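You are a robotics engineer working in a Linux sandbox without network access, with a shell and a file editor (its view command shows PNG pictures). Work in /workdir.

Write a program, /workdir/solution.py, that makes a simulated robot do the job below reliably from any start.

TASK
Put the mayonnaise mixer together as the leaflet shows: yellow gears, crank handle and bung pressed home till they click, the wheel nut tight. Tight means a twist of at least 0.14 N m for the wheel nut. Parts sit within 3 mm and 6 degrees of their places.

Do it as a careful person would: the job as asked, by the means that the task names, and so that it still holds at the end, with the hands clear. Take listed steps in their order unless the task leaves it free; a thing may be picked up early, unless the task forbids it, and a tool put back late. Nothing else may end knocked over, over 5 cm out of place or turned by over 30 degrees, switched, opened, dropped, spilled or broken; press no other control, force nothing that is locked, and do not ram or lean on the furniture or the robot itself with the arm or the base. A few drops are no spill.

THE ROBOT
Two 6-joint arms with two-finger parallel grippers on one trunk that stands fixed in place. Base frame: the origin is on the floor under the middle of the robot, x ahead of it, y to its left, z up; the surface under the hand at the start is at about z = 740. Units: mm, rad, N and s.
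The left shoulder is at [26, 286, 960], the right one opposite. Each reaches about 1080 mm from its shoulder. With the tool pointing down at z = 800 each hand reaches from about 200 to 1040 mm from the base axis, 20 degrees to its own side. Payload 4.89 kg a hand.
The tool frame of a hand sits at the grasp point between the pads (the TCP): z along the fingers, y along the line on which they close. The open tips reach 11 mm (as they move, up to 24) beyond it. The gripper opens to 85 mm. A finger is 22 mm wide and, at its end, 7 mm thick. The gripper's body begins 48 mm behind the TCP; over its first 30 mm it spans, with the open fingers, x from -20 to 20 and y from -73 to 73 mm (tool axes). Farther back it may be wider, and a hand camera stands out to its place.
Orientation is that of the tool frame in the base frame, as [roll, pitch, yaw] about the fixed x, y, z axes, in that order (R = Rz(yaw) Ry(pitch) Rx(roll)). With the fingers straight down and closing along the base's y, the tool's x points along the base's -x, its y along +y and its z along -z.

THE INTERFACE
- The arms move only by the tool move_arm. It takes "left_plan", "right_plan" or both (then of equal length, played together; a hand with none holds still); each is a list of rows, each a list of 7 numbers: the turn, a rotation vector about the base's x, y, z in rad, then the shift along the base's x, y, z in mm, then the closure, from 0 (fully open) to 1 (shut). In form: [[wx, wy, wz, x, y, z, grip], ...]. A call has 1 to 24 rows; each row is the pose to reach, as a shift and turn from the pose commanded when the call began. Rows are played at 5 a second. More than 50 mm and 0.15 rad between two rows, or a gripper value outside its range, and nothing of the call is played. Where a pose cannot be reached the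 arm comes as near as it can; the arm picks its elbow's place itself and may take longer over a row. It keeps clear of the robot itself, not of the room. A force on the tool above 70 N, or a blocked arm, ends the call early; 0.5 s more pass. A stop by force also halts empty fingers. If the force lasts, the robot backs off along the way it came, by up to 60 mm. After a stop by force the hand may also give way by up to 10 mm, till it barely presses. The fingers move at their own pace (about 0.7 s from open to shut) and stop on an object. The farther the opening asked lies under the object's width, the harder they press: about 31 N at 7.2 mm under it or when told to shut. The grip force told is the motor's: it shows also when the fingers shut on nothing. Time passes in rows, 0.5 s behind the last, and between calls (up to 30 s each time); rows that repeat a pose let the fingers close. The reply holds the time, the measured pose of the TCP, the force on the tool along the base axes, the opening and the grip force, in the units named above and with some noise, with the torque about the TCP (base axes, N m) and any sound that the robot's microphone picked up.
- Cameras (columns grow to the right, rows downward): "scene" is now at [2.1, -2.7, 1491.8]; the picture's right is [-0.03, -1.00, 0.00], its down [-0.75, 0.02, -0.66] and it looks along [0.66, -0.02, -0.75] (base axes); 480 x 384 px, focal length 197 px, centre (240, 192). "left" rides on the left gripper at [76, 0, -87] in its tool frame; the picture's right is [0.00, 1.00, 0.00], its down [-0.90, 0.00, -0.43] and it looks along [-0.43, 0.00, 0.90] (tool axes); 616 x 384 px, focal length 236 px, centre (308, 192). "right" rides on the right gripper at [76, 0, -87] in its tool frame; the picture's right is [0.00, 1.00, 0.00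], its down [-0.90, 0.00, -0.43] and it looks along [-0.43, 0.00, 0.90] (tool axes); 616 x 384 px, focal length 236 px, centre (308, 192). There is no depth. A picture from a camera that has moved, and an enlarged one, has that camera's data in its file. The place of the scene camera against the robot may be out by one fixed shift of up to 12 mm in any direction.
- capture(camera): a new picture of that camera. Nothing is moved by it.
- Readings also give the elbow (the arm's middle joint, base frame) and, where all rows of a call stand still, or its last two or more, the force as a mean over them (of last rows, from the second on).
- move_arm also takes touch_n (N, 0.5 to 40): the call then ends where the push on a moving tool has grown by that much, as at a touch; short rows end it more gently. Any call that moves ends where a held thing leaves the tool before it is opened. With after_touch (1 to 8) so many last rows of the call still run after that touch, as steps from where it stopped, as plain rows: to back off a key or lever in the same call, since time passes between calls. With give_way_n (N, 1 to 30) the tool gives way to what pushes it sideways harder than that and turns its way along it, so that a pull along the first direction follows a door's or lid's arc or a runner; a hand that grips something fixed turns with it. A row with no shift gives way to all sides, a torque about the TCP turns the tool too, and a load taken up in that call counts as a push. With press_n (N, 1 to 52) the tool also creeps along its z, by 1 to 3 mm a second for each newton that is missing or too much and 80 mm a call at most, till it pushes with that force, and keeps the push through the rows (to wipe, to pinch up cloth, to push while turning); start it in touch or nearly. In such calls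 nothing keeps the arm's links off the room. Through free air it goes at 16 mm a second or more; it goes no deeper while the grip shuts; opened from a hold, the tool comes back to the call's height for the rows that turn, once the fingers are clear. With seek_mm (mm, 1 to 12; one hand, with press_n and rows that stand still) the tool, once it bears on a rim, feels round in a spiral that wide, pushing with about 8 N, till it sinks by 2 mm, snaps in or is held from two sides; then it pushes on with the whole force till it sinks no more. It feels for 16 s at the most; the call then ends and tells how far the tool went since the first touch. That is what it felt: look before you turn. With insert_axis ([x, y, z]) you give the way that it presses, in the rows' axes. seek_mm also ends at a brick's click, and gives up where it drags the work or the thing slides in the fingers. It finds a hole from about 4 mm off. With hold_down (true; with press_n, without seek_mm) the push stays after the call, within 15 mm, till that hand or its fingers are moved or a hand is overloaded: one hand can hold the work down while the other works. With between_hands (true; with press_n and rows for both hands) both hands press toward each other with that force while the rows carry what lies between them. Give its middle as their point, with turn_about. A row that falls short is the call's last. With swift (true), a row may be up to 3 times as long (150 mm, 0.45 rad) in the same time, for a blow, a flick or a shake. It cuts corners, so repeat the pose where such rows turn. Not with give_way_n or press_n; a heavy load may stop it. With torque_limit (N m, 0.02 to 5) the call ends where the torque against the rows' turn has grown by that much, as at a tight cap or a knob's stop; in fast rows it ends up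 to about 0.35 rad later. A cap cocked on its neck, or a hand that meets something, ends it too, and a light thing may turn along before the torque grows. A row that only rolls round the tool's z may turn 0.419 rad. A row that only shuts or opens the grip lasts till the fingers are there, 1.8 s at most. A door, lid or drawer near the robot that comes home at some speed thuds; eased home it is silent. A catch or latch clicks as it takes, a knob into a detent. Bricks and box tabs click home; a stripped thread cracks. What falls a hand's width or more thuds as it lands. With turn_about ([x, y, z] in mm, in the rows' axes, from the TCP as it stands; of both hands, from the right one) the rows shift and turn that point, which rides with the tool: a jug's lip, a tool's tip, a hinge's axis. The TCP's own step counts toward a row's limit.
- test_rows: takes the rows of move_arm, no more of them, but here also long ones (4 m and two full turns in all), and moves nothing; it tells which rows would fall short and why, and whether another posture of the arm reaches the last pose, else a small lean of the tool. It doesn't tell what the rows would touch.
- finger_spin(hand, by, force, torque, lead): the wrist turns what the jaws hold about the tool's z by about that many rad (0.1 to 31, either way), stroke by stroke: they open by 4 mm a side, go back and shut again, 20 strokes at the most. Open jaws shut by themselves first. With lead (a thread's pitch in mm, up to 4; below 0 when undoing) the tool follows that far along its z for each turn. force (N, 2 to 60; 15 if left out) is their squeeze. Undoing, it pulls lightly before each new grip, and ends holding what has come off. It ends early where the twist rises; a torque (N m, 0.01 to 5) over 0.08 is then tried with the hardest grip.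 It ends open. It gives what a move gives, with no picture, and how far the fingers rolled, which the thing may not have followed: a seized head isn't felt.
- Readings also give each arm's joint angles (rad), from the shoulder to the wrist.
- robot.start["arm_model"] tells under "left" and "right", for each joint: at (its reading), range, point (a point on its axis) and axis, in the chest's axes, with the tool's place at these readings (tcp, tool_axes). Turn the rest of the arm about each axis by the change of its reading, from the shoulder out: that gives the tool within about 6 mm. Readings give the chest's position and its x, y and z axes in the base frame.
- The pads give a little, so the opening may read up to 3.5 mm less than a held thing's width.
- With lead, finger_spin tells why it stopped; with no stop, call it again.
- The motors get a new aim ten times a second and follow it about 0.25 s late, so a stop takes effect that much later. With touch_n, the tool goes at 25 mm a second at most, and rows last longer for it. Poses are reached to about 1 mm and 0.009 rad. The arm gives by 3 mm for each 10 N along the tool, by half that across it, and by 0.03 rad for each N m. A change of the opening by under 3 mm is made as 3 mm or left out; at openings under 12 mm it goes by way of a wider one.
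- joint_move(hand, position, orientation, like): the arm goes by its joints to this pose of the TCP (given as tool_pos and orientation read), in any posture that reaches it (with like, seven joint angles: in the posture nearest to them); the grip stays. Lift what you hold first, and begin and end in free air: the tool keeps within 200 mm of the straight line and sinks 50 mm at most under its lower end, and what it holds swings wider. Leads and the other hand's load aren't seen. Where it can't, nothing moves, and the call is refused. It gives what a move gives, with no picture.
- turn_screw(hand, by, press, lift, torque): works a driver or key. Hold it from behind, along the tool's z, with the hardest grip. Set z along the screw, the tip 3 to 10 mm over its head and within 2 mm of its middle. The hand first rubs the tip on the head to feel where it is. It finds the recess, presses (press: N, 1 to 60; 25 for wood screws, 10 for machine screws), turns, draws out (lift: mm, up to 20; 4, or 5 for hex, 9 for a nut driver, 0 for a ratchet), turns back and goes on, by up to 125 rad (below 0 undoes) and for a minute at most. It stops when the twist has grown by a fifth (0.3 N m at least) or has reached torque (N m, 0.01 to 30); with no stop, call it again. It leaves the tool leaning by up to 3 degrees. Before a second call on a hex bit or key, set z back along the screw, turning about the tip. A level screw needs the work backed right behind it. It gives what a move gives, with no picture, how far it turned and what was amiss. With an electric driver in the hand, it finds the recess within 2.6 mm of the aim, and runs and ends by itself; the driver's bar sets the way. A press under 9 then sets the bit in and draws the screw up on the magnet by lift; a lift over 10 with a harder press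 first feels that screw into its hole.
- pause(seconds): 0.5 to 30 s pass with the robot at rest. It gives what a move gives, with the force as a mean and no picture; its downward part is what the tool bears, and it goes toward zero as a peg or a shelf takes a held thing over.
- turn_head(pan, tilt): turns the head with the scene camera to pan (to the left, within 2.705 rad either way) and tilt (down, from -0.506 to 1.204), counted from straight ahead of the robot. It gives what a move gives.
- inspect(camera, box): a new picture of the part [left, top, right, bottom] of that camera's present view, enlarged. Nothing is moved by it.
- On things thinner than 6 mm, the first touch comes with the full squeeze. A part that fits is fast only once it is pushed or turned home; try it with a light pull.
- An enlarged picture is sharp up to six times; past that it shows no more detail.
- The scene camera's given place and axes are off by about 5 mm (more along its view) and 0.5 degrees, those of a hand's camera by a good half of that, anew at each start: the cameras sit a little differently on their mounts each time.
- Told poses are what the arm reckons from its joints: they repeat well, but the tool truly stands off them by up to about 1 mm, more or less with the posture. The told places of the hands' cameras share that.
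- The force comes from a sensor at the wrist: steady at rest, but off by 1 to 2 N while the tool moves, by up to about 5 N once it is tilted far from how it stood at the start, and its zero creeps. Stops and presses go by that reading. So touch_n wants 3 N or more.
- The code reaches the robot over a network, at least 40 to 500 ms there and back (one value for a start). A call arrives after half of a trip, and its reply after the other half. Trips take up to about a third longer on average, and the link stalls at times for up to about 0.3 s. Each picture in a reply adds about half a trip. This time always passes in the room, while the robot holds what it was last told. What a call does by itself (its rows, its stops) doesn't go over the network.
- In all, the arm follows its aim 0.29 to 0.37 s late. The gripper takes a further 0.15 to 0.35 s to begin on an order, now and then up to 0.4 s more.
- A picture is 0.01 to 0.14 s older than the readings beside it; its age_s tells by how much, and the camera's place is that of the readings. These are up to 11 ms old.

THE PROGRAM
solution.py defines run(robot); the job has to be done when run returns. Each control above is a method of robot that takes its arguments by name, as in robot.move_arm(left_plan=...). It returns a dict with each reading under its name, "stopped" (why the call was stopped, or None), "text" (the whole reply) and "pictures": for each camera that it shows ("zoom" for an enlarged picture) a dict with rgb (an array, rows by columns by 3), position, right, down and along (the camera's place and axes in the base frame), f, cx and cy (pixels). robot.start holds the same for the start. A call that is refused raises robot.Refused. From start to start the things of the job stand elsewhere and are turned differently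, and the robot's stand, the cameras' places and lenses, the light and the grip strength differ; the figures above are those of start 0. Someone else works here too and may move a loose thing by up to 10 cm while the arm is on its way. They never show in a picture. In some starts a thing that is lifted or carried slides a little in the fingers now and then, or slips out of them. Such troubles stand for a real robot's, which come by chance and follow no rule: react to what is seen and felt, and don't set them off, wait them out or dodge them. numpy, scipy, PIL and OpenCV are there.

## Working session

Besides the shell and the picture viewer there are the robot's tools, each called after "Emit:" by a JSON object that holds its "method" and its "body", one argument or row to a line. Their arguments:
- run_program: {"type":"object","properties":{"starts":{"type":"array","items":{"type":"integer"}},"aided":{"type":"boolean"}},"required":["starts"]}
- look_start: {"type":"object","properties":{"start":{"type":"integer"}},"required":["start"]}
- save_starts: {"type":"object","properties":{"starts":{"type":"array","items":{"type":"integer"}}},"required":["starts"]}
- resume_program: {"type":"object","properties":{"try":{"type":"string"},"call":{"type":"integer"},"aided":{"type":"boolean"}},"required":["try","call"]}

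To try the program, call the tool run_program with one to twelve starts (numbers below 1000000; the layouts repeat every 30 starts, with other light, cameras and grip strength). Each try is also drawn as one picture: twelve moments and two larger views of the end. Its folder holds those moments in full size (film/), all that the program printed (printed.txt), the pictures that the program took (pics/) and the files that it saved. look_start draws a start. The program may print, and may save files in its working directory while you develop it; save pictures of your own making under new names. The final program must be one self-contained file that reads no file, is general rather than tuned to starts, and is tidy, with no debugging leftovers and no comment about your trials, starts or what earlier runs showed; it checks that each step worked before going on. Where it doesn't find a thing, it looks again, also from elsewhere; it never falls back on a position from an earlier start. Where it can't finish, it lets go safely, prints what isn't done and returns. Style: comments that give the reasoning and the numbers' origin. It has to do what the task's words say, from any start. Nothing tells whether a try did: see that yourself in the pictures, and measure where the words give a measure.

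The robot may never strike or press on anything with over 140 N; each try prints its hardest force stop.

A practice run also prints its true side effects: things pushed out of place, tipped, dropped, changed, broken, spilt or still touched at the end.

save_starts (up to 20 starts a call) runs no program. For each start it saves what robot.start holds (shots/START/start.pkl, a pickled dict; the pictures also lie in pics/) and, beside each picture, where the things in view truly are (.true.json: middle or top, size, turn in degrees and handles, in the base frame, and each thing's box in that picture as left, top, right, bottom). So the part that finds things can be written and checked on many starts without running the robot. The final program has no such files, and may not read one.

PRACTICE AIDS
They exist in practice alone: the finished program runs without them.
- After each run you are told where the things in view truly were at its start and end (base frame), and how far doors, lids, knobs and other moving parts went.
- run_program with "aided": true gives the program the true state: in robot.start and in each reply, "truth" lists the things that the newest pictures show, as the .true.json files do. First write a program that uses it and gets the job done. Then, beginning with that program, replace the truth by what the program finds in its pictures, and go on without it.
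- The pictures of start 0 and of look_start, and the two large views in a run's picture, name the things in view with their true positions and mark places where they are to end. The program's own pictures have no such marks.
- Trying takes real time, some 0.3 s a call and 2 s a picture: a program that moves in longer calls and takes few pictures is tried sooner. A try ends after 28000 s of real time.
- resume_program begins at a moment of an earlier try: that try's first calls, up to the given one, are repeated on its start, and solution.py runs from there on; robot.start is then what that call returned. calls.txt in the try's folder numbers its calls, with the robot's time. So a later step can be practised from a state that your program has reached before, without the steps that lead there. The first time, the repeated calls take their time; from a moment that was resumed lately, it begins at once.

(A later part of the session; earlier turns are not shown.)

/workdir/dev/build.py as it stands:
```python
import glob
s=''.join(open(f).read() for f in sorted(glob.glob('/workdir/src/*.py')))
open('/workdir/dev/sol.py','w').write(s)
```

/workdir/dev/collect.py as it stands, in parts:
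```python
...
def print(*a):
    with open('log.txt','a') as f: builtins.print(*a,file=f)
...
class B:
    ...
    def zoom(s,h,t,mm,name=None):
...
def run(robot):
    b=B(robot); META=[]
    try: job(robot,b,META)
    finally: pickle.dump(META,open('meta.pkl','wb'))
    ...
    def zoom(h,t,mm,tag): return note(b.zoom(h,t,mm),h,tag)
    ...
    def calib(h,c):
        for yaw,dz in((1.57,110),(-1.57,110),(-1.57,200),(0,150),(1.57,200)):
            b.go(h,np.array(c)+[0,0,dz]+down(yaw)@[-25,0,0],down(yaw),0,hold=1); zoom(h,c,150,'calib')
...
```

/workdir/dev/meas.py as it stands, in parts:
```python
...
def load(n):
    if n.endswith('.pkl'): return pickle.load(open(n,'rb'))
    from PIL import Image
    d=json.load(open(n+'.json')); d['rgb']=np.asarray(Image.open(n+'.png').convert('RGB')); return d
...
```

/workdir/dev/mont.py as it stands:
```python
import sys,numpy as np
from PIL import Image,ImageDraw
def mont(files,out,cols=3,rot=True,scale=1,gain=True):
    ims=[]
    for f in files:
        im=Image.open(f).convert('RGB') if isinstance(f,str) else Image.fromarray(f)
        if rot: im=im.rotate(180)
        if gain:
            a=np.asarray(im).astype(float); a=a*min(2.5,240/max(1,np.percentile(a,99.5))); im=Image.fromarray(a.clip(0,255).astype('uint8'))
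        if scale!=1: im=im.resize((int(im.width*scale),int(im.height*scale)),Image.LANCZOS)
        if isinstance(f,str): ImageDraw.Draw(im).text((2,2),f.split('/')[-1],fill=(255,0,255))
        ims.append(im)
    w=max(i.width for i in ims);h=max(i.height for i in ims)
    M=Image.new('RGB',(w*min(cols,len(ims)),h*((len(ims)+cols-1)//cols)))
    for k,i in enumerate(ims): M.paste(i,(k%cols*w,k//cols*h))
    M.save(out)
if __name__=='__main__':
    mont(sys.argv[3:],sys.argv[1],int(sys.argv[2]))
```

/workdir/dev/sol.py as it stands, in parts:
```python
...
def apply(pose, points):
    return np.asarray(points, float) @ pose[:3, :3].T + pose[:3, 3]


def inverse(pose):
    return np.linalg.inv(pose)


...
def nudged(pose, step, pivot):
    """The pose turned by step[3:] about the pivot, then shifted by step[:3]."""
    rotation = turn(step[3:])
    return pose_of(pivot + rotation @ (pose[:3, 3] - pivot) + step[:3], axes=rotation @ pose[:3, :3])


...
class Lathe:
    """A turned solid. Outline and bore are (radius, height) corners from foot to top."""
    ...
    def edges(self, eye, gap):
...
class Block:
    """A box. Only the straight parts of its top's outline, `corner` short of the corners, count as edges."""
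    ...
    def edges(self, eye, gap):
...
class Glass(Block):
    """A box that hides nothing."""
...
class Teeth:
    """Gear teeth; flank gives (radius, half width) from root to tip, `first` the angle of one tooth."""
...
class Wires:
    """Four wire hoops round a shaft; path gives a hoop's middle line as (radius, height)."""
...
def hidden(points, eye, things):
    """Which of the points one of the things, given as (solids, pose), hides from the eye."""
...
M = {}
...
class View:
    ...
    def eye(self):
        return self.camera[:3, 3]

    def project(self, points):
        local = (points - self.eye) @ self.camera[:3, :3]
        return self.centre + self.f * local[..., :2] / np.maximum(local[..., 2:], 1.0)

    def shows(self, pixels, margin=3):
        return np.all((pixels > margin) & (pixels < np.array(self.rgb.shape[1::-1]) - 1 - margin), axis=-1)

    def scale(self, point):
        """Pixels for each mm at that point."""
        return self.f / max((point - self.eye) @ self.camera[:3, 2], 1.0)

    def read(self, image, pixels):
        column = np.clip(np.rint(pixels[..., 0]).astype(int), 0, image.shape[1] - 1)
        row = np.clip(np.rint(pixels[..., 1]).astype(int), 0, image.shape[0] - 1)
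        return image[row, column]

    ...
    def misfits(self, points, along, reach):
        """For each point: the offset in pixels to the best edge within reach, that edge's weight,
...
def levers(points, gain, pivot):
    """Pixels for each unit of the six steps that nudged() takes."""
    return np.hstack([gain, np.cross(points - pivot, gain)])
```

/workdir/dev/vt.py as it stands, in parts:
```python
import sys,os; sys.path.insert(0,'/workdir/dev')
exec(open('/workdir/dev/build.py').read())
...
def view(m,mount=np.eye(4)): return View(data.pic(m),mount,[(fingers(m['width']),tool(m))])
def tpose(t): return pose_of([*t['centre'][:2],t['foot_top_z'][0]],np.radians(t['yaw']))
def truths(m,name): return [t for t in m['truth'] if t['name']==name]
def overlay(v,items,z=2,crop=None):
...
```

View /workdir/tmp/m.png

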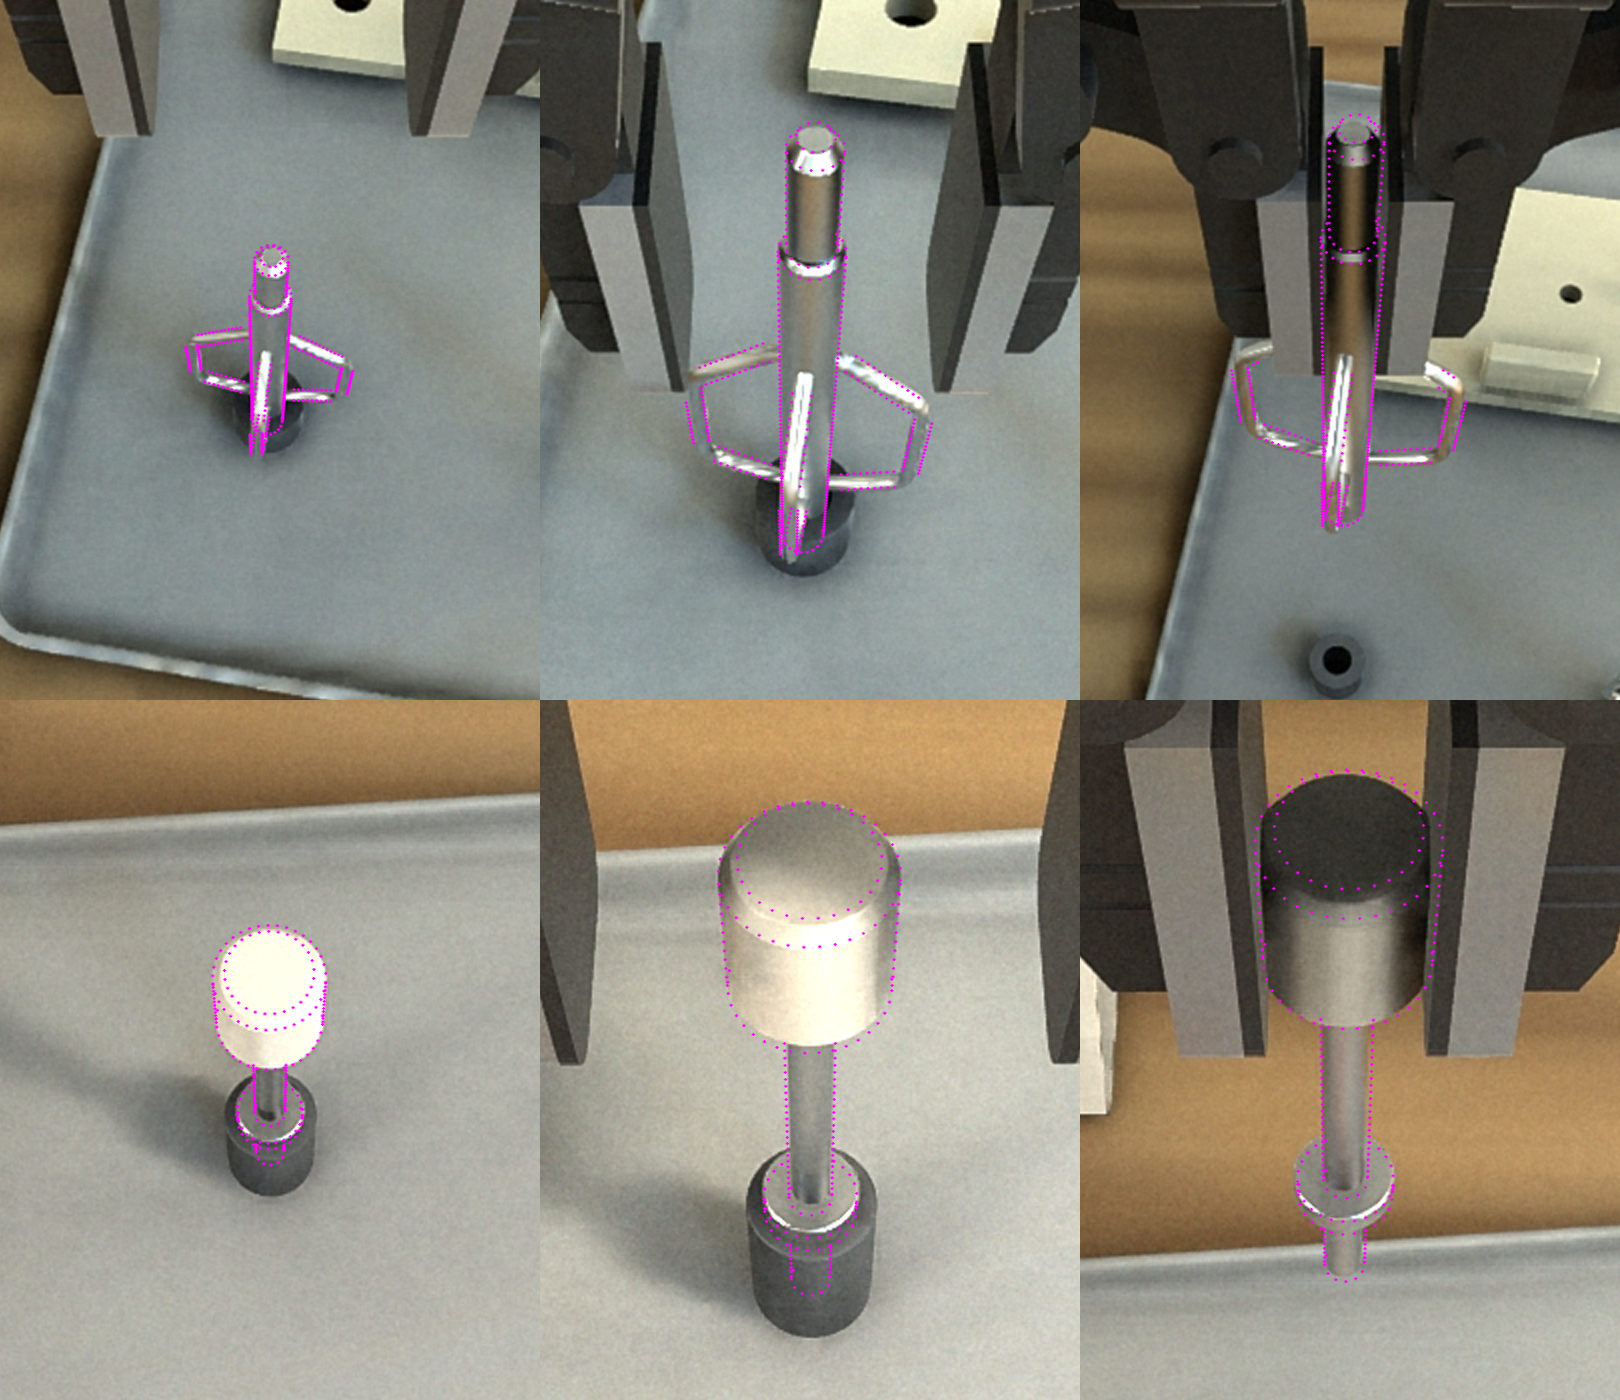

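```bash
cd /workdir && cat > dev/tune.py <<'E'
import sys;sys.path.insert(0,'/workdir/dev')
from vt import *
C=pickle.load(open('/workdir/tmp/calib.pkl','rb'))
def local(solids,eye): return np.vstack([e for s in solids for e in s.edges(eye,1.2)])
def tune(name,make,th,others=(),tags=('hover','pre'),free=(0,1,5),iters=4,runs=data.RUNS,label=None,mm=1.0):
    keys=list(th); x=np.array([th[k] for k in keys],float); x0=x.copy(); inst=[]; free=list(free)
    for d in runs:
        Mx=data.run(d); groups={}
        for m in Mx:
            if m['tag'] in [t+' '+(label or name) for t in tags] or m['tag'] in tags:
                ts=truths(m,name)
                if not ts: continue
                t=min(ts,key=lambda t:np.linalg.norm(np.array(t['centre'][:2])-m['pose'][0][:2]))
                if t['tilt']>1: continue
                groups.setdefault((m['hand'],*t['centre']),[t,[]])[1].append((m,C[d,m['hand']]))
        inst+=[[tpose(t),ms,tpose(t)] for t,ms in groups.values()]
    for it in range(iters):
        S=make(**dict(zip(keys,x))); H=np.eye(len(x))*30; g=30*(x0-x); back=[]; sw=np.zeros(len(x)); rr=[]
        Ss=[[make(**dict(zip(keys,x+s*np.eye(len(x))[k]))) for s in(.002,-.002)] for k in range(len(x))]
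        for I in inst:
            p=I[0]; A=[];B=[];R=[];W=[]
            for m,mount in I[1]:
                v=view(m,mount); eye=apply(inverse(p),v.eye); L=local(S,eye); P=apply(p,L[:,:3]); T=L[:,3:]@p[:3,:3].T
                keep=v.shows(v.project(P)); keep[keep]=~hidden(P[keep],v.eye,[(S,p),(others,p),*v.covers])
                if keep.sum()<20: continue
                sc=v.scale(P.mean(0)); r,w,gn_=v.misfits(P[keep],T[keep],max(2,mm*sc*(1.5 if it<2 else .8))); w=w/sc**2*25
                J=[]
                for k in range(len(x)):
                    for s,Sk in zip((.002,-.002),Ss[k]):
                        L2=local(Sk,eye)
                        if len(L2)==len(L): break
                    J.append((((L2-L)[keep,:3]@p[:3,:3].T)*gn_).sum(1)/s if len(L2)==len(L) else 0*r)
                A.append(np.array(J).T); B.append(levers(P[keep],gn_,p[:3,3])[:,free]); R.append(r); W.append(w); rr.append(np.sqrt((w*r*r).sum()/w.sum())/sc)
            if not A: back.append(None); continue
            A,B,R,W=np.vstack(A),np.vstack(B),np.concatenate(R),np.concatenate(W)
            Hb=B.T@(B*W[:,None])+np.diag(np.array([10,10,10,1e4,1e4,1e3])[free]); Hab=A.T@(B*W[:,None]); gb=B.T@(W*R); Hi=np.linalg.inv(Hb)
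            H+=A.T@(A*W[:,None])-Hab@Hi@Hab.T; g+=A.T@(W*R)-Hab@Hi@gb; back.append((Hi,Hab,gb))
        dx=np.linalg.solve(H,g); x+=dx
        for I,b in zip(inst,back):
            if b is None: continue
            s=np.zeros(6); s[free]=b[0]@(b[2]-b[1].T@dx); I[0]=nudged(I[0],s,I[0][:3,3])
    e=np.array([(I[0]-I[2])[:3,3] for I in inst]); sd=np.sqrt(np.diag(np.linalg.inv(H)))
    print(name,len(inst),'rms mm %.2f'%np.mean(rr),'off',e.mean(0),e.std(0),'\n  ',' '.join('%s=%.2f(%.0f)'%(k,v,s*1000) for k,v,s in zip(keys,x,sd)),flush=True)
    return dict(zip(keys,x)),inst
E
cat > tmp/c.py <<'E'
import sys;sys.path.insert(0,'dev')
from tune import *
R=data.RUNS[::2]
tune('small gear',lambda a,b,c,d,e,f,g,h,i:[Lathe([(a,0),(a,b),(c,b),(c,d),(e,22)]),Teeth(14,0,[(17.4,f),(g,h),(23,i)],b)],dict(a=17,b=8,c=10,d=20.5,e=9,f=1.8,g=21,h=1.7,i=.8),runs=R)
tune('crank wheel',lambda a,b,c,d,e,f,g,h,i,j,k,l,m:[Lathe([(a,0),(a,b),(c,b),(c,d)],bore=[(e,0),(e,d)]),Teeth(20,0,[(26.4,f),(g,h),(32,i)],b),Lathe([(j,8),(j,k),(l,k),(l,21),(l-.8,22)],at=(m,0))],dict(a=26,b=8,c=11,d=20,e=5.5,f=1.8,g=30,h=1.7,i=.8,j=4.5,k=12,l=2.5,m=22),runs=R)
tune('wheel nut',lambda a,b,c,d:[Lathe([(a,0),(d,b),(c,15)])],dict(a=11.5,b=13.5,c=10.3,d=11.3),runs=R,free=(0,1))
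tune('crank handle',lambda a,b,c,d,e,f:[Lathe([(a,0),(f,b),(c,d),(e,33)])],dict(a=8,b=13,c=9,d=28,e=6,f=8),runs=R,free=(0,1))
tune('lid bung',lambda a,b,c,d,e,f:[Lathe([(e,0),(e,f),(a,f+.01),(a,c),(d,28)])],dict(a=9,b=10,c=26.5,d=7.7,e=11,f=10),runs=R,free=(0,1))
tune('oil dripper',lambda a,b,c,d:[Lathe([(9,28),(a,b),(a,d)],bore=[(3,28),(c,44),(c,d)])],dict(a=22,b=44,c=19.5,d=62),runs=R,free=(0,1))
E
time python tmp/c.py
```

```text
small gear 18 rms mm 0.15 off [-0.09  0.1   0.  ] [0.41 0.41 0.  ] 
   a=17.34(4) b=7.58(15) c=9.95(4) d=20.30(19) e=8.97(6) f=1.90(12) g=20.96(169) h=1.67(17) i=0.70(71)
crank wheel 10 rms mm 0.17 off [-0.26  0.23  0.  ] [0.47 0.38 0.  ] 
   a=26.31(6) b=7.64(20) c=10.86(6) d=19.76(21) e=5.39(10) f=1.84(15) g=29.94(169) h=1.64(18) i=0.66(72) j=4.29(10) k=11.30(39) l=2.74(9) m=22.65(14)
wheel nut 9 rms mm 0.22 off [0.1  0.02 0.  ] [0.29 0.26 0.  ] 
   a=11.56(12) b=13.56(27) c=10.68(8) d=11.58(8)
crank handle 9 rms mm 0.17 off [-0.24  0.05  0.  ] [0.59 0.53 0.  ] 
   a=7.89(13) b=12.32(58) c=8.75(8) d=27.76(33) e=6.01(10) f=7.75(14)
lid bung 9 rms mm 0.13 off [0.07 0.27 0.  ] [0.52 0.31 0.  ] 
   a=9.03(6) b=10.00(183) c=26.57(25) d=8.04(9) e=11.02(7) f=10.11(31)
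oil dripper 9 rms mm 0.13 off [-0.01  0.18  0.  ] [0.64 0.44 0.  ] 
   a=21.91(6) b=44.45(45) c=18.96(7) d=62.17(28)
real	0m13.705s
user	0m13.356s
sys	0m0.378s
```

```bash
cd /workdir && cat > tmp/d.py <<'E'
import sys;sys.path.insert(0,'dev')
from tune import *
R=data.RUNS[::2]
tune('mixer beater',lambda a,b,c,d,e,f,g,h,i,j,k:[Lathe([(a,16),(a,b),(c,b+.8),(c,d),(e,103)],faint=[0]), Wires([(4,f),(g,h),(g,i),(4,j)],k)],dict(a=4,b=85,c=3,d=101,e=2,f=24,g=17,h=30,i=52,j=64,k=1.3),runs=R,free=(0,1,3,4,5))
tune('dripper needle',lambda a,b,c,d,e,f,g,h,i,j:[Lathe([(i,-2),(i,j),(b,j+.01),(b,c),(a,c+.01),(a,d),(e,d+.01),(e,f),(g,h)])],dict(a=2.1,b=5,c=21,d=60,e=7,f=74.5,g=5.7,h=76,i=7,j=18),runs=R,free=(0,1,3,4))
E
time python tmp/d.py
cat > tmp/b2.py <<'E'
import sys;sys.path.insert(0,'dev')
from vt import *
C=pickle.load(open('tmp/calib.pkl','rb'))
d=data.RUNS[int(sys.argv[1])]; Mx=data.run(d); ims=[]
for a in sys.argv[2:]:
    i,name=a.split(':'); m=Mx[int(i)]; name=[n for n in M if name in n][0]
    v=view(m,C[d,m['hand']]); t=min(truths(m,name),key=lambda t:np.linalg.norm(np.array(t['centre'][:2])-m['pose'][0][:2]))
    p=tpose(t); 
    ims.append(overlay(v,[(M[name],p)],z=1.3))
mont(ims,'tmp/m.png',2,gain=False)
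E
python tmp/b2.py 0 12:jar 14:jar 13:jar 26:jar 23:lid 25:lid
```

```text
mixer beater 18 rms mm 0.26 off [-0.09 -0.06  0.  ] [0.51 0.53 0.  ] 
   a=3.91(4) b=85.59(27) c=2.92(5) d=100.79(28) e=1.88(12) f=23.99(84) g=16.83(8) h=29.11(81) i=53.59(50) j=63.91(45) k=0.94(3)
dripper needle 9 rms mm 0.16 off [0.08 0.2  0.  ] [0.47 0.44 0.  ] 
   a=2.07(9) b=5.13(9) c=22.43(54) d=61.24(54) e=7.00(7) f=74.35(46) g=5.97(10) h=75.96(46) i=7.10(7) j=19.29(54)
real	0m8.887s
user	0m8.633s
sys	0m0.239s
```

View /workdir/tmp/m.png

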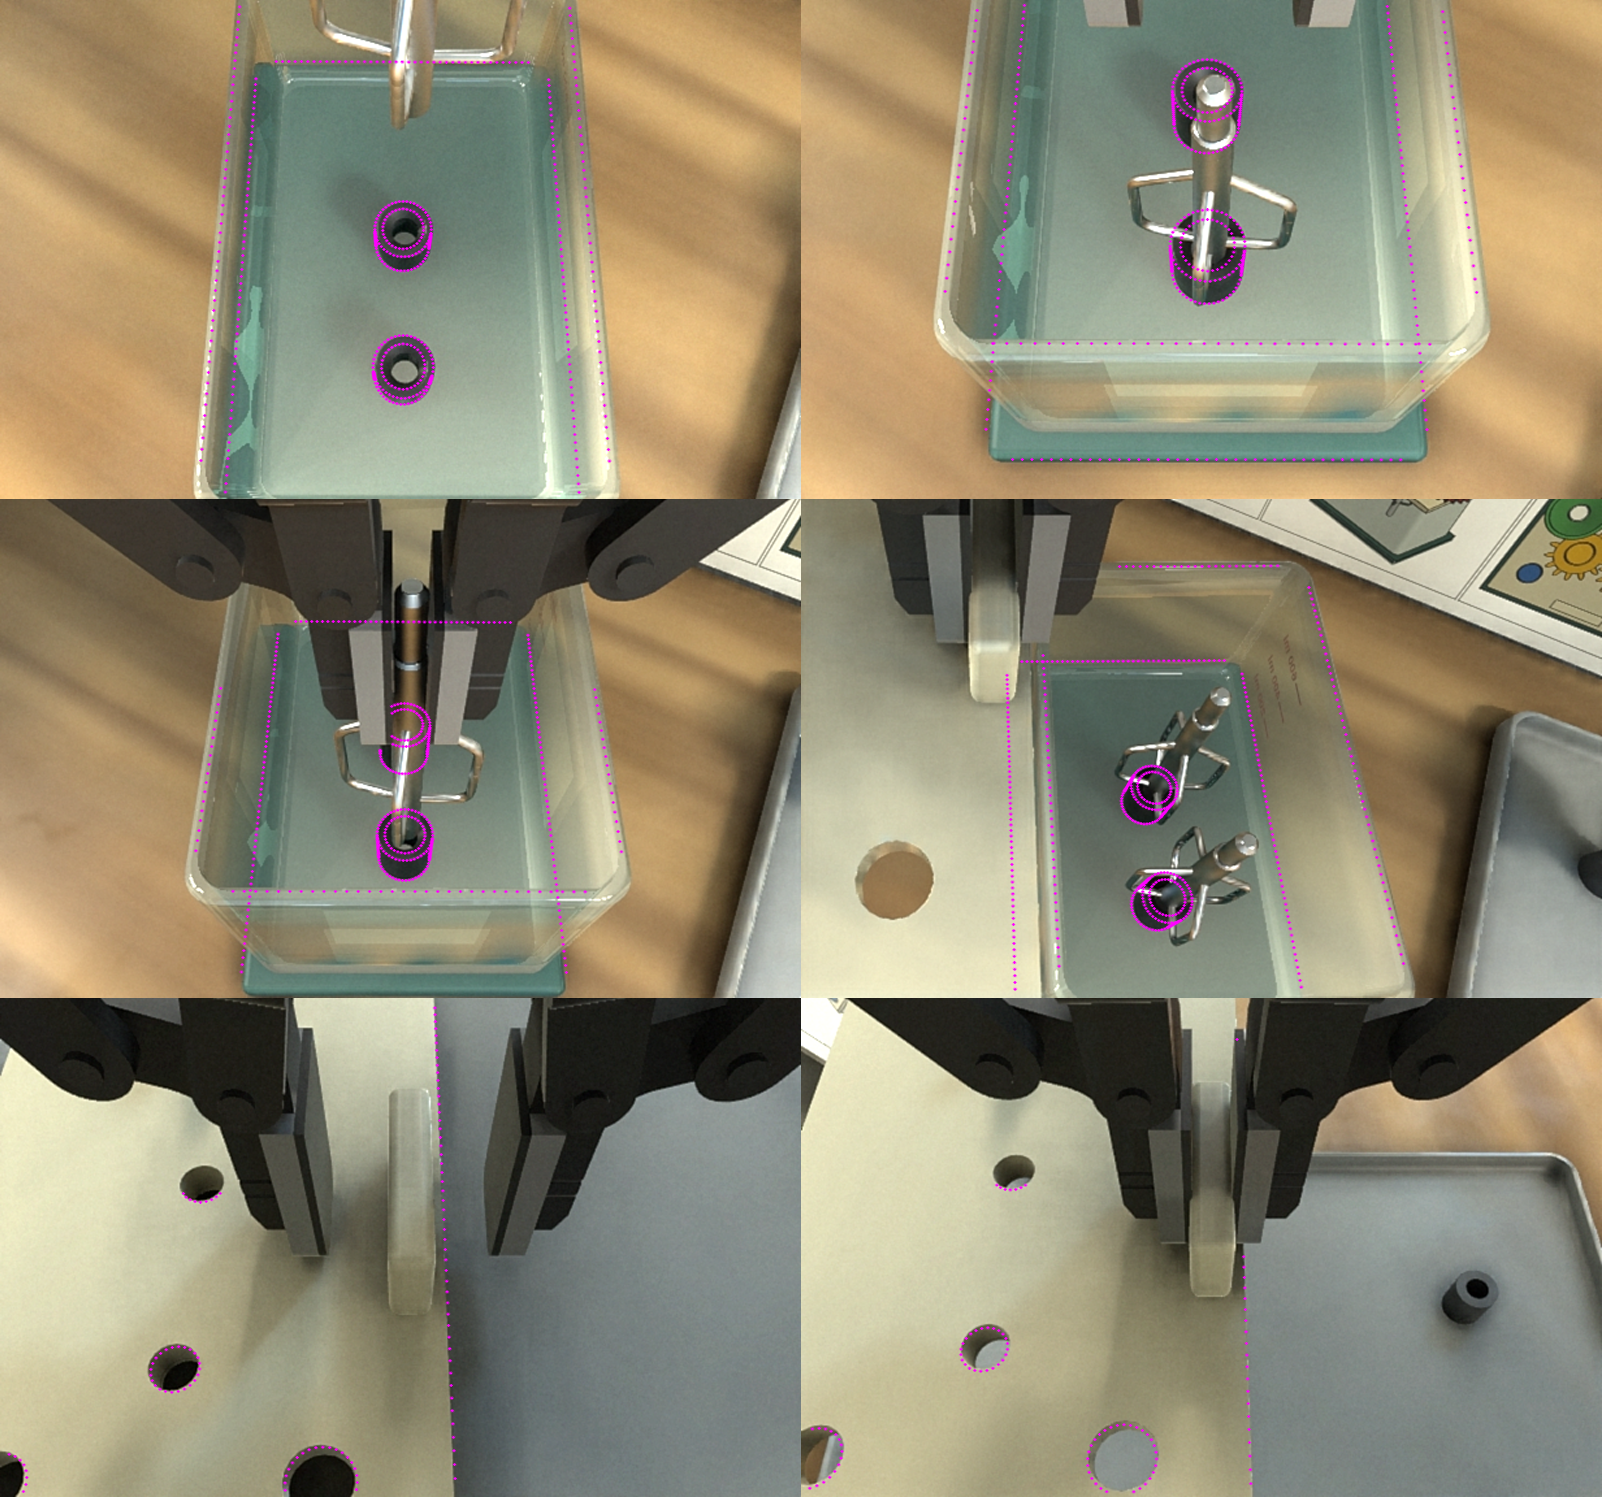

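```bash
cd /workdir
grep -h "SLID\|MOVED" runs/009*/log.txt runs/010*/log.txt runs/009*/printed.txt 2>/dev/null| cut -c1-200; ls runs/003_start0/*.pkl; cat > tmp/e.py <<'E'
import sys;sys.path.insert(0,'dev')
from vt import *
import matplotlib
E
python tmp/e.py; cat > tmp/e.py <<'E'
import sys;sys.path.insert(0,'dev')
from vt import *
S={'small gear':(0,0,20),'crank wheel':(-18,0,8),'lid bung':(0,0,26),'oil dripper':(0,0,58),'crank handle':(0,0,26),'wheel nut':(0,0,14),'dripper needle':(0,0,72),'mixer lid':(25,20,14),'mixer jar':(35,0,12),'tray':None,'table':None}
out={k:[] for k in S}
for d in data.RUNS:
    for m in data.run(d)[:3]:
        v=view(m)
        for t in m['truth']:
            n=t['name']
            if n in S and S[n] and (('jar' in m['tag'])==(n=='mixer jar')) and (n=='mixer jar' or (m['hand']=='left')==(n=='mixer lid')):
                for k,P in [(n,apply(tpose(t),S[n]))]+([('tray',apply(tpose(t),(0,40,0)))] if n=='wheel nut' else [])+([('table',apply(tpose(t),(0,0,0))-[130,0,0])] if n=='mixer jar' else []):
                    if hidden(P[None],v.eye,v.covers)[0]: continue
                    c=v.read(v.smooth,v.project(P))+4; out[k].append([np.log(c[0]/c[1]),np.log(c[2]/c[1]),c.mean(),c.mean()/np.median(v.rgb[:220])])
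for k,a in out.items():
    a=np.array(a); print('%-15s'%k,len(a),'min',a.min(0),'med',np.median(a,0),'max',a.max(0))
E
python tmp/e.py
```

```text
MOVED pre crank wheel [ 707. -304.  755.] [640.0, -359.0, 755.0] -89.0 0
SLID over mixer beater [-0.58 -0.57 39.9   0.  ] [ 1.31 -0.61 39.2   0.  ]
MOVED pre mixer lid [688. 360. 768.] [629.0, 377.0, 768.0] -86.0 0
SLID over crank wheel [ 0.2  -0.79 22.5   0.  ] [-1.45 -0.03 22.9   1.  ]
SLID over crank handle [ 0.27  0.91 24.7   0.  ] [ 0.71 -0.61 25.71  1.  ]
SLID over mixer lid [-1.82 43.59 14.88  0.  ] [-2.19 44.03 18.25  1.  ]
SLID over crank wheel [ 0.53 -0.61 22.4   0.  ] [-1.2   0.44 21.7   0.  ]
MOVED pre mixer lid [653. 349. 768.] [579.0, 329.0, 768.0] -76.0 0
SLID lifted mixer beater [ 0.42  0.59 40.6   0.  ] [ 0.5  -0.58 50.6   1.  ]
SLID over mixer beater [ 0.42  0.59 40.6   0.  ] [-0.24 -0.31 50.8   0.  ]
SLID over oil dripper [-0.05  0.34 38.9   0.  ] [ 1.9   0.45 39.7   6.  ]
SLID over lid bung [ 0.2  -0.06 24.8   0.  ] [ 0.59 -0.28 27.2   0.  ]
SLID over mixer lid [-1.67 44.66 16.18  0.  ] [-3.44 43.77 22.6   3.  ]
runs/003_start0/beater_side.pkl
runs/003_start0/beater_side_bot.pkl
runs/003_start0/beater_side_top.pkl
runs/003_start0/beater_top.pkl
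runs/003_start0/crank_handle_side.pkl
runs/003_start0/crank_handle_top.pkl
runs/003_start0/crank_wheel_side.pkl
runs/003_start0/crank_wheel_top.pkl
runs/003_start0/dripper_needle_side.pkl
runs/003_start0/jar_side.pkl
runs/003_start0/jar_top.pkl
runs/003_start0/lid_bung_side.pkl
runs/003_start0/lid_side.pkl
runs/003_start0/lid_top.pkl
runs/003_start0/oil_dripper_side.pkl
runs/003_start0/oil_dripper_top.pkl
runs/003_start0/small_gear_side.pkl
runs/003_start0/small_gear_top.pkl
runs/003_start0/wheel_nut_side.pkl
runs/003_start0/wheel_nut_top.pkl
small gear      36 min [ 0.16 -1.7  92.49  0.95] med [  0.24  -1.23 121.93   1.23] max [  0.31  -0.81 159.2    1.69]
crank wheel     18 min [ 0.9  -0.38 37.71  0.47] med [ 1.1  -0.21 58.55  0.61] max [ 1.2  -0.06 94.84  1.  ]
lid bung        18 min [-0.52  0.14 54.4   0.54] med [-0.43  0.4  85.12  0.88] max [ -0.14   0.46 109.18   0.92]
oil dripper     18 min [-0.94 -0.82 15.24  0.17] med [-0.55 -0.64 28.36  0.26] max [-0.41 -0.38 42.91  0.42]
crank handle    18 min [-0.06 -0.17 32.67  0.39] med [ 0.01 -0.01 46.08  0.48] max [ 0.07  0.1  64.18  0.53]
wheel nut       18 min [-0.08 -0.13 53.87  0.64] med [-0.   -0.05 81.4   0.81] max [ 0.07  0.05 98.73  1.1 ]
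dripper needle  18 min [ -0.05  -0.16 110.3    1.05] med [  0.03  -0.06 151.23   1.66] max [  0.08   0.01 206.37   1.89]
mixer lid       18 min [-0.04 -0.28 77.49  1.06] med [  0.03  -0.16 118.57   1.45] max [  0.12  -0.08 147.97   1.57]
mixer jar       18 min [-0.2  -0.19 43.61  0.58] med [-0.14 -0.04 75.24  0.76] max [-0.05  0.02 96.25  1.05]
tray            18 min [-0.07 -0.13 88.45  0.97] med [  0.01  -0.03 117.7    1.17] max [  0.04   0.05 175.31   1.85]
table           18 min [ 0.16 -0.55 58.4   0.91] med [  0.23  -0.34 102.76   1.08] max [  0.32  -0.25 146.79   1.41]Traceback (most recent call last):
  File "/workdir/tmp/e.py", line 3, in <module>
    import matplotlib
ModuleNotFoundError: No module named 'matplotlib'
```

```bash
cd /workdir && ls runs runs/001*/pics runs/002*/pics | head -70; python - <<'E'
import json
print(json.dumps(json.load(open('shots/0/pics/000_scene.true.json')))[:1500])
E
```

```text
runs:
001_start0
003_start0
004_start0
005_start0
006_start0
007_start0
008_start0
009_start1
009_start2
009_start3
009_start4
009_start5
009_start6
010_start10
010_start11
010_start12
010_start13
010_start14
010_start30
010_start31
010_start32
010_start33
010_start7
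010_start8
010_start9

runs/001_start0/pics:
000_left.json
000_left.png
000_right.json
000_right.png
000_scene.json
000_scene.png
001_zoom.json
001_zoom.png
002_zoom.json
002_zoom.png
003_zoom.json
003_zoom.png
004_zoom.json
004_zoom.png
005_zoom.json
005_zoom.png
{"time_s": 0.0, "things": [{"name": "mixer jar", "centre": [685.0, -4.0, 786.0], "size": [160.0, 110.0, 93.0], "yaw": 97.0, "tilt": 0, "foot_top_z": [740.0, 833.0], "box": [219, 168, 254, 199]}, {"name": "mixer beater", "centre": [554.0, 364.0, 795.0], "size": [38.0, 38.0, 103.0], "yaw": -85.0, "tilt": 0, "foot_top_z": [744.0, 847.0], "box": [148, 198, 159, 211]}, {"name": "mixer beater", "centre": [563.0, 264.0, 795.0], "size": [38.0, 38.0, 103.0], "yaw": -85.0, "tilt": 0, "foot_top_z": [744.0, 847.0], "box": [172, 195, 181, 209]}, {"name": "mixer lid", "centre": [719.0, 318.0, 768.0], "size": [152.0, 102.0, 48.0], "yaw": -85.0, "tilt": 0, "foot_top_z": [744.0, 791.0], "box": [156, 175, 189, 193]}, {"name": "crank wheel", "centre": [636.0, -280.0, 755.0], "size": [64.0, 64.0, 22.0], "yaw": -82.0, "tilt": 0, "foot_top_z": [744.0, 766.0], "box": [286, 189, 299, 200]}, {"name": "oil dripper", "centre": [743.0, -255.0, 775.0], "size": [44.0, 44.0, 62.0], "yaw": -82.0, "tilt": 0, "foot_top_z": [744.0, 806.0], "box": [281, 168, 290, 179]}, {"name": "dripper needle", "centre": [753.0, -324.0, 784.0], "size": [14.0, 14.0, 76.0], "yaw": -82.0, "tilt": 0, "foot_top_z": [746.0, 822.0]}, {"name": "small gear", "centre": [532.0, -295.0, 755.0], "size": [46.0, 46.0, 22.0], "yaw": -82.0, "tilt": 0, "foot_top_z": [744.0, 766.0], "box": [295, 207, 306, 215]}, {"name": "small gear", "centre": [546.0, -394.0, 755.0], "size": [46.0, 46.0, 22.0], "yaw": -82.0, "tilt": 0, "foot_top_z": [744.0, 76ls: cannot access 'runs/002*/pics':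 No such file or directory
```

```bash
cd /workdir && python - <<'E'
import sys;sys.path.insert(0,'dev')
from mont import mont
import glob
mont(sorted(glob.glob('runs/001_start0/pics/*zoom.png')),'tmp/m.png',2,rot=False,scale=1.3)
E
```

```text
(no output)
```

View /workdir/tmp/m.png

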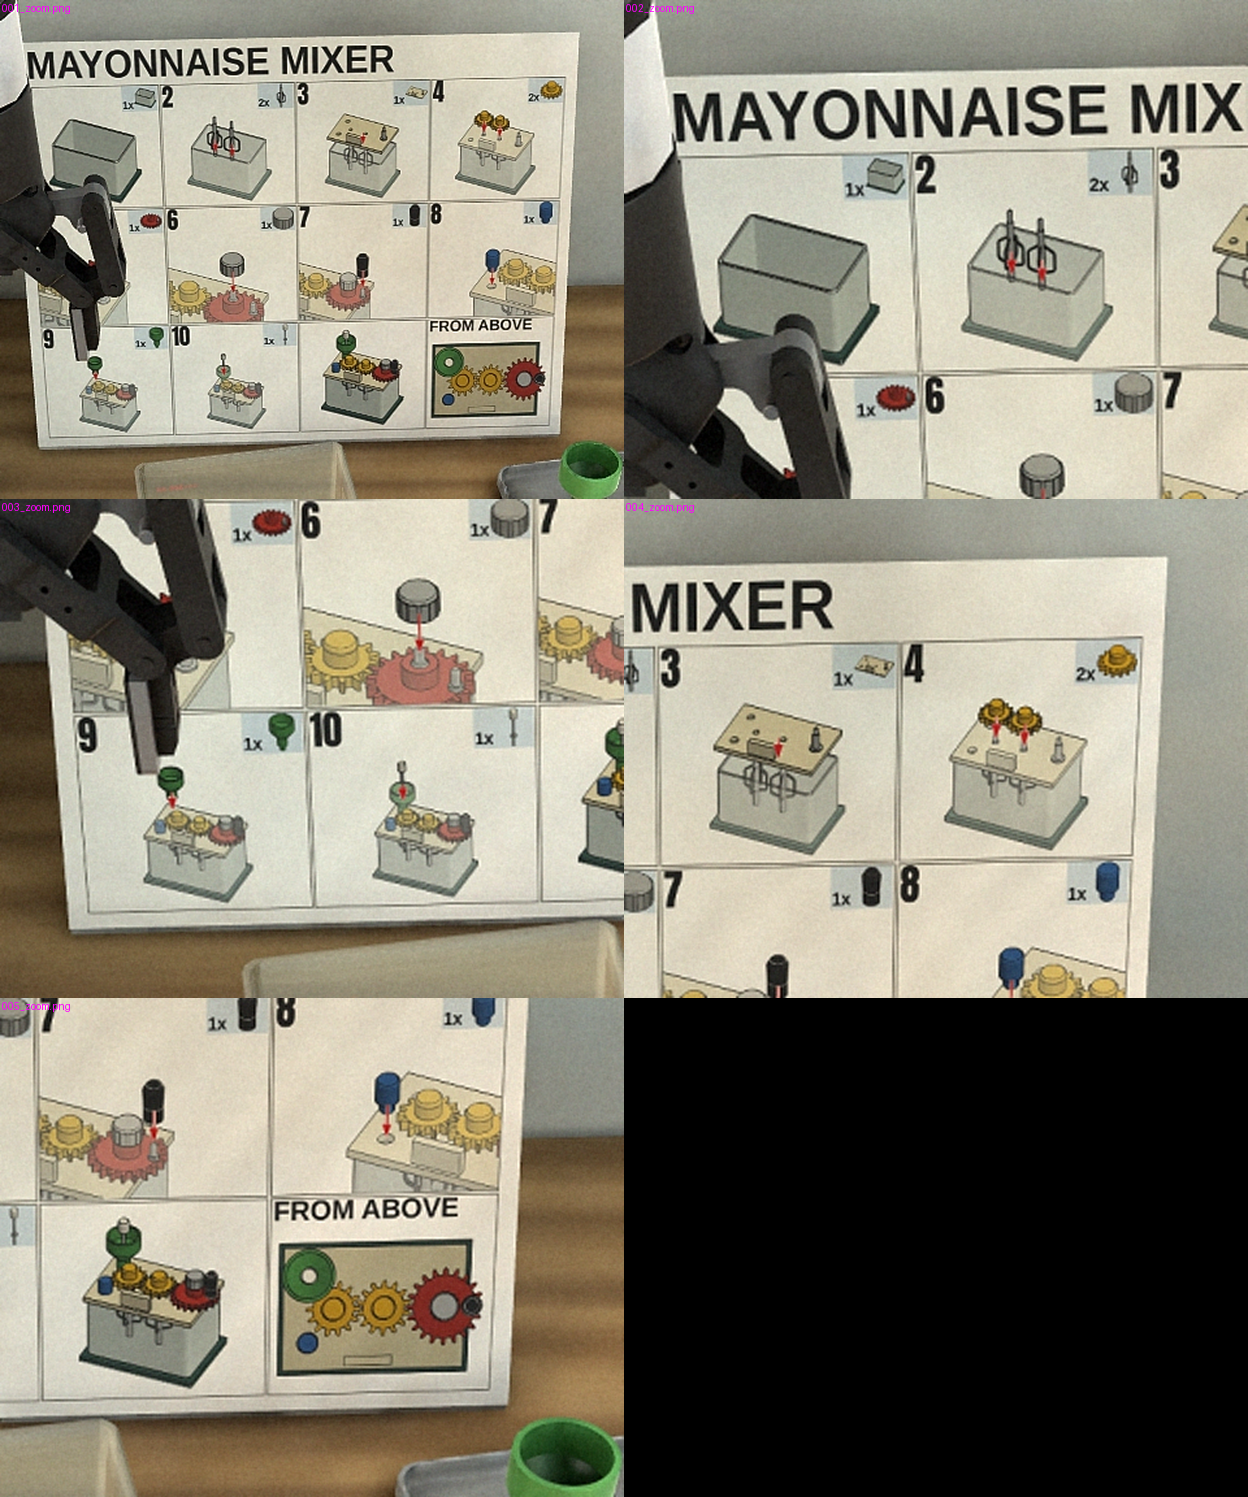

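```bash
cd /workdir && grep -h "^put" runs/010*/log.txt | awk '{print $2,$3}' | sort | uniq -c | head -3; cat > tmp/c.py <<'E'
import sys;sys.path.insert(0,'dev')
from tune import *
R=data.RUNS[::2]
tune('mixer lid',lambda a,b,c,d,e,f,g,h,i,j,k,l,m,n,o,p,q,r,s,t:[Block((-a,-b,8),(a,b,c),holes=[(-34,0,d),(8,0,d),(-55,-28,e),(-55,28,f)]),Block((g,h,14),(i,j,k),corner=2),Lathe([(l,14),(l,m),(n,m+.01),(n,o),(p,q),(p,r),(s,t)],at=(59,0))],
  dict(a=76,b=51,c=14,d=4.5,e=6.2,f=5.4,g=-22,h=-49,i=18,j=-41,k=34,l=9,m=16,n=5,o=35,p=3,q=37,r=46,s=2,t=47),runs=R,tags=('hover','pre','done'))
tune('mixer jar',lambda a,b,c,d,e,f,g,h,i,j,k,l:[Glass((-a,-b,0),(a,b,c),corner=6), Glass((-d,-e,0),(d,e,93),corner=10)]+[Lathe([(f,g),(f,h)],at=(x,0),bore=[(4.5,16),(4.5,33),(i,h)]) for x in (j,k)],
  dict(a=80,b=55,c=8,d=72,e=47,f=9,g=16,h=36,i=6.5,j=-34,k=8,l=0),runs=R,tags=('target',),label='mixer beater')
tune('mixer beater',lambda a,b,c:[Lathe([(a,0),(a,b)],bore=[(c,0),(c,b)])],dict(a=8,b=16,c=4.4),runs=R,free=(0,1))
E
python tmp/c.py; python tmp/b2.py 0 22:lid 28:lid 53:lid 59:lid
```

```text
     12 crank handle
     12 crank wheel
     12 dripper needle
mixer lid 19 rms mm 0.18 off [-0.05 -0.1   0.  ] [0.61 0.63 0.  ] 
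   a=76.12(11) b=51.06(6) c=13.77(18) d=4.56(7) e=6.12(9) f=5.23(10) g=-22.57(50) h=-49.35(20) i=17.74(79) j=-40.25(16) k=33.85(79) l=8.91(8) m=16.06(43) n=4.78(10) o=35.33(88) p=3.02(11) q=37.47(119) r=45.68(71) s=2.30(23) t=47.24(77)
mixer jar 9 rms mm 0.28 off [-0.15 -0.07  0.  ] [0.42 0.38 0.  ] 
   a=79.60(29) b=54.74(15) c=6.61(86) d=71.92(13) e=47.31(7) f=8.83(5) g=16.31(103) h=36.26(64) i=6.62(8) j=-33.92(14) k=7.93(14) l=0.00(183)
mixer beater 18 rms mm 0.32 off [-0.45 -0.04  0.  ] [0.39 0.43 0.  ] 
   a=8.48(7) b=17.44(47) c=4.25(11)
```

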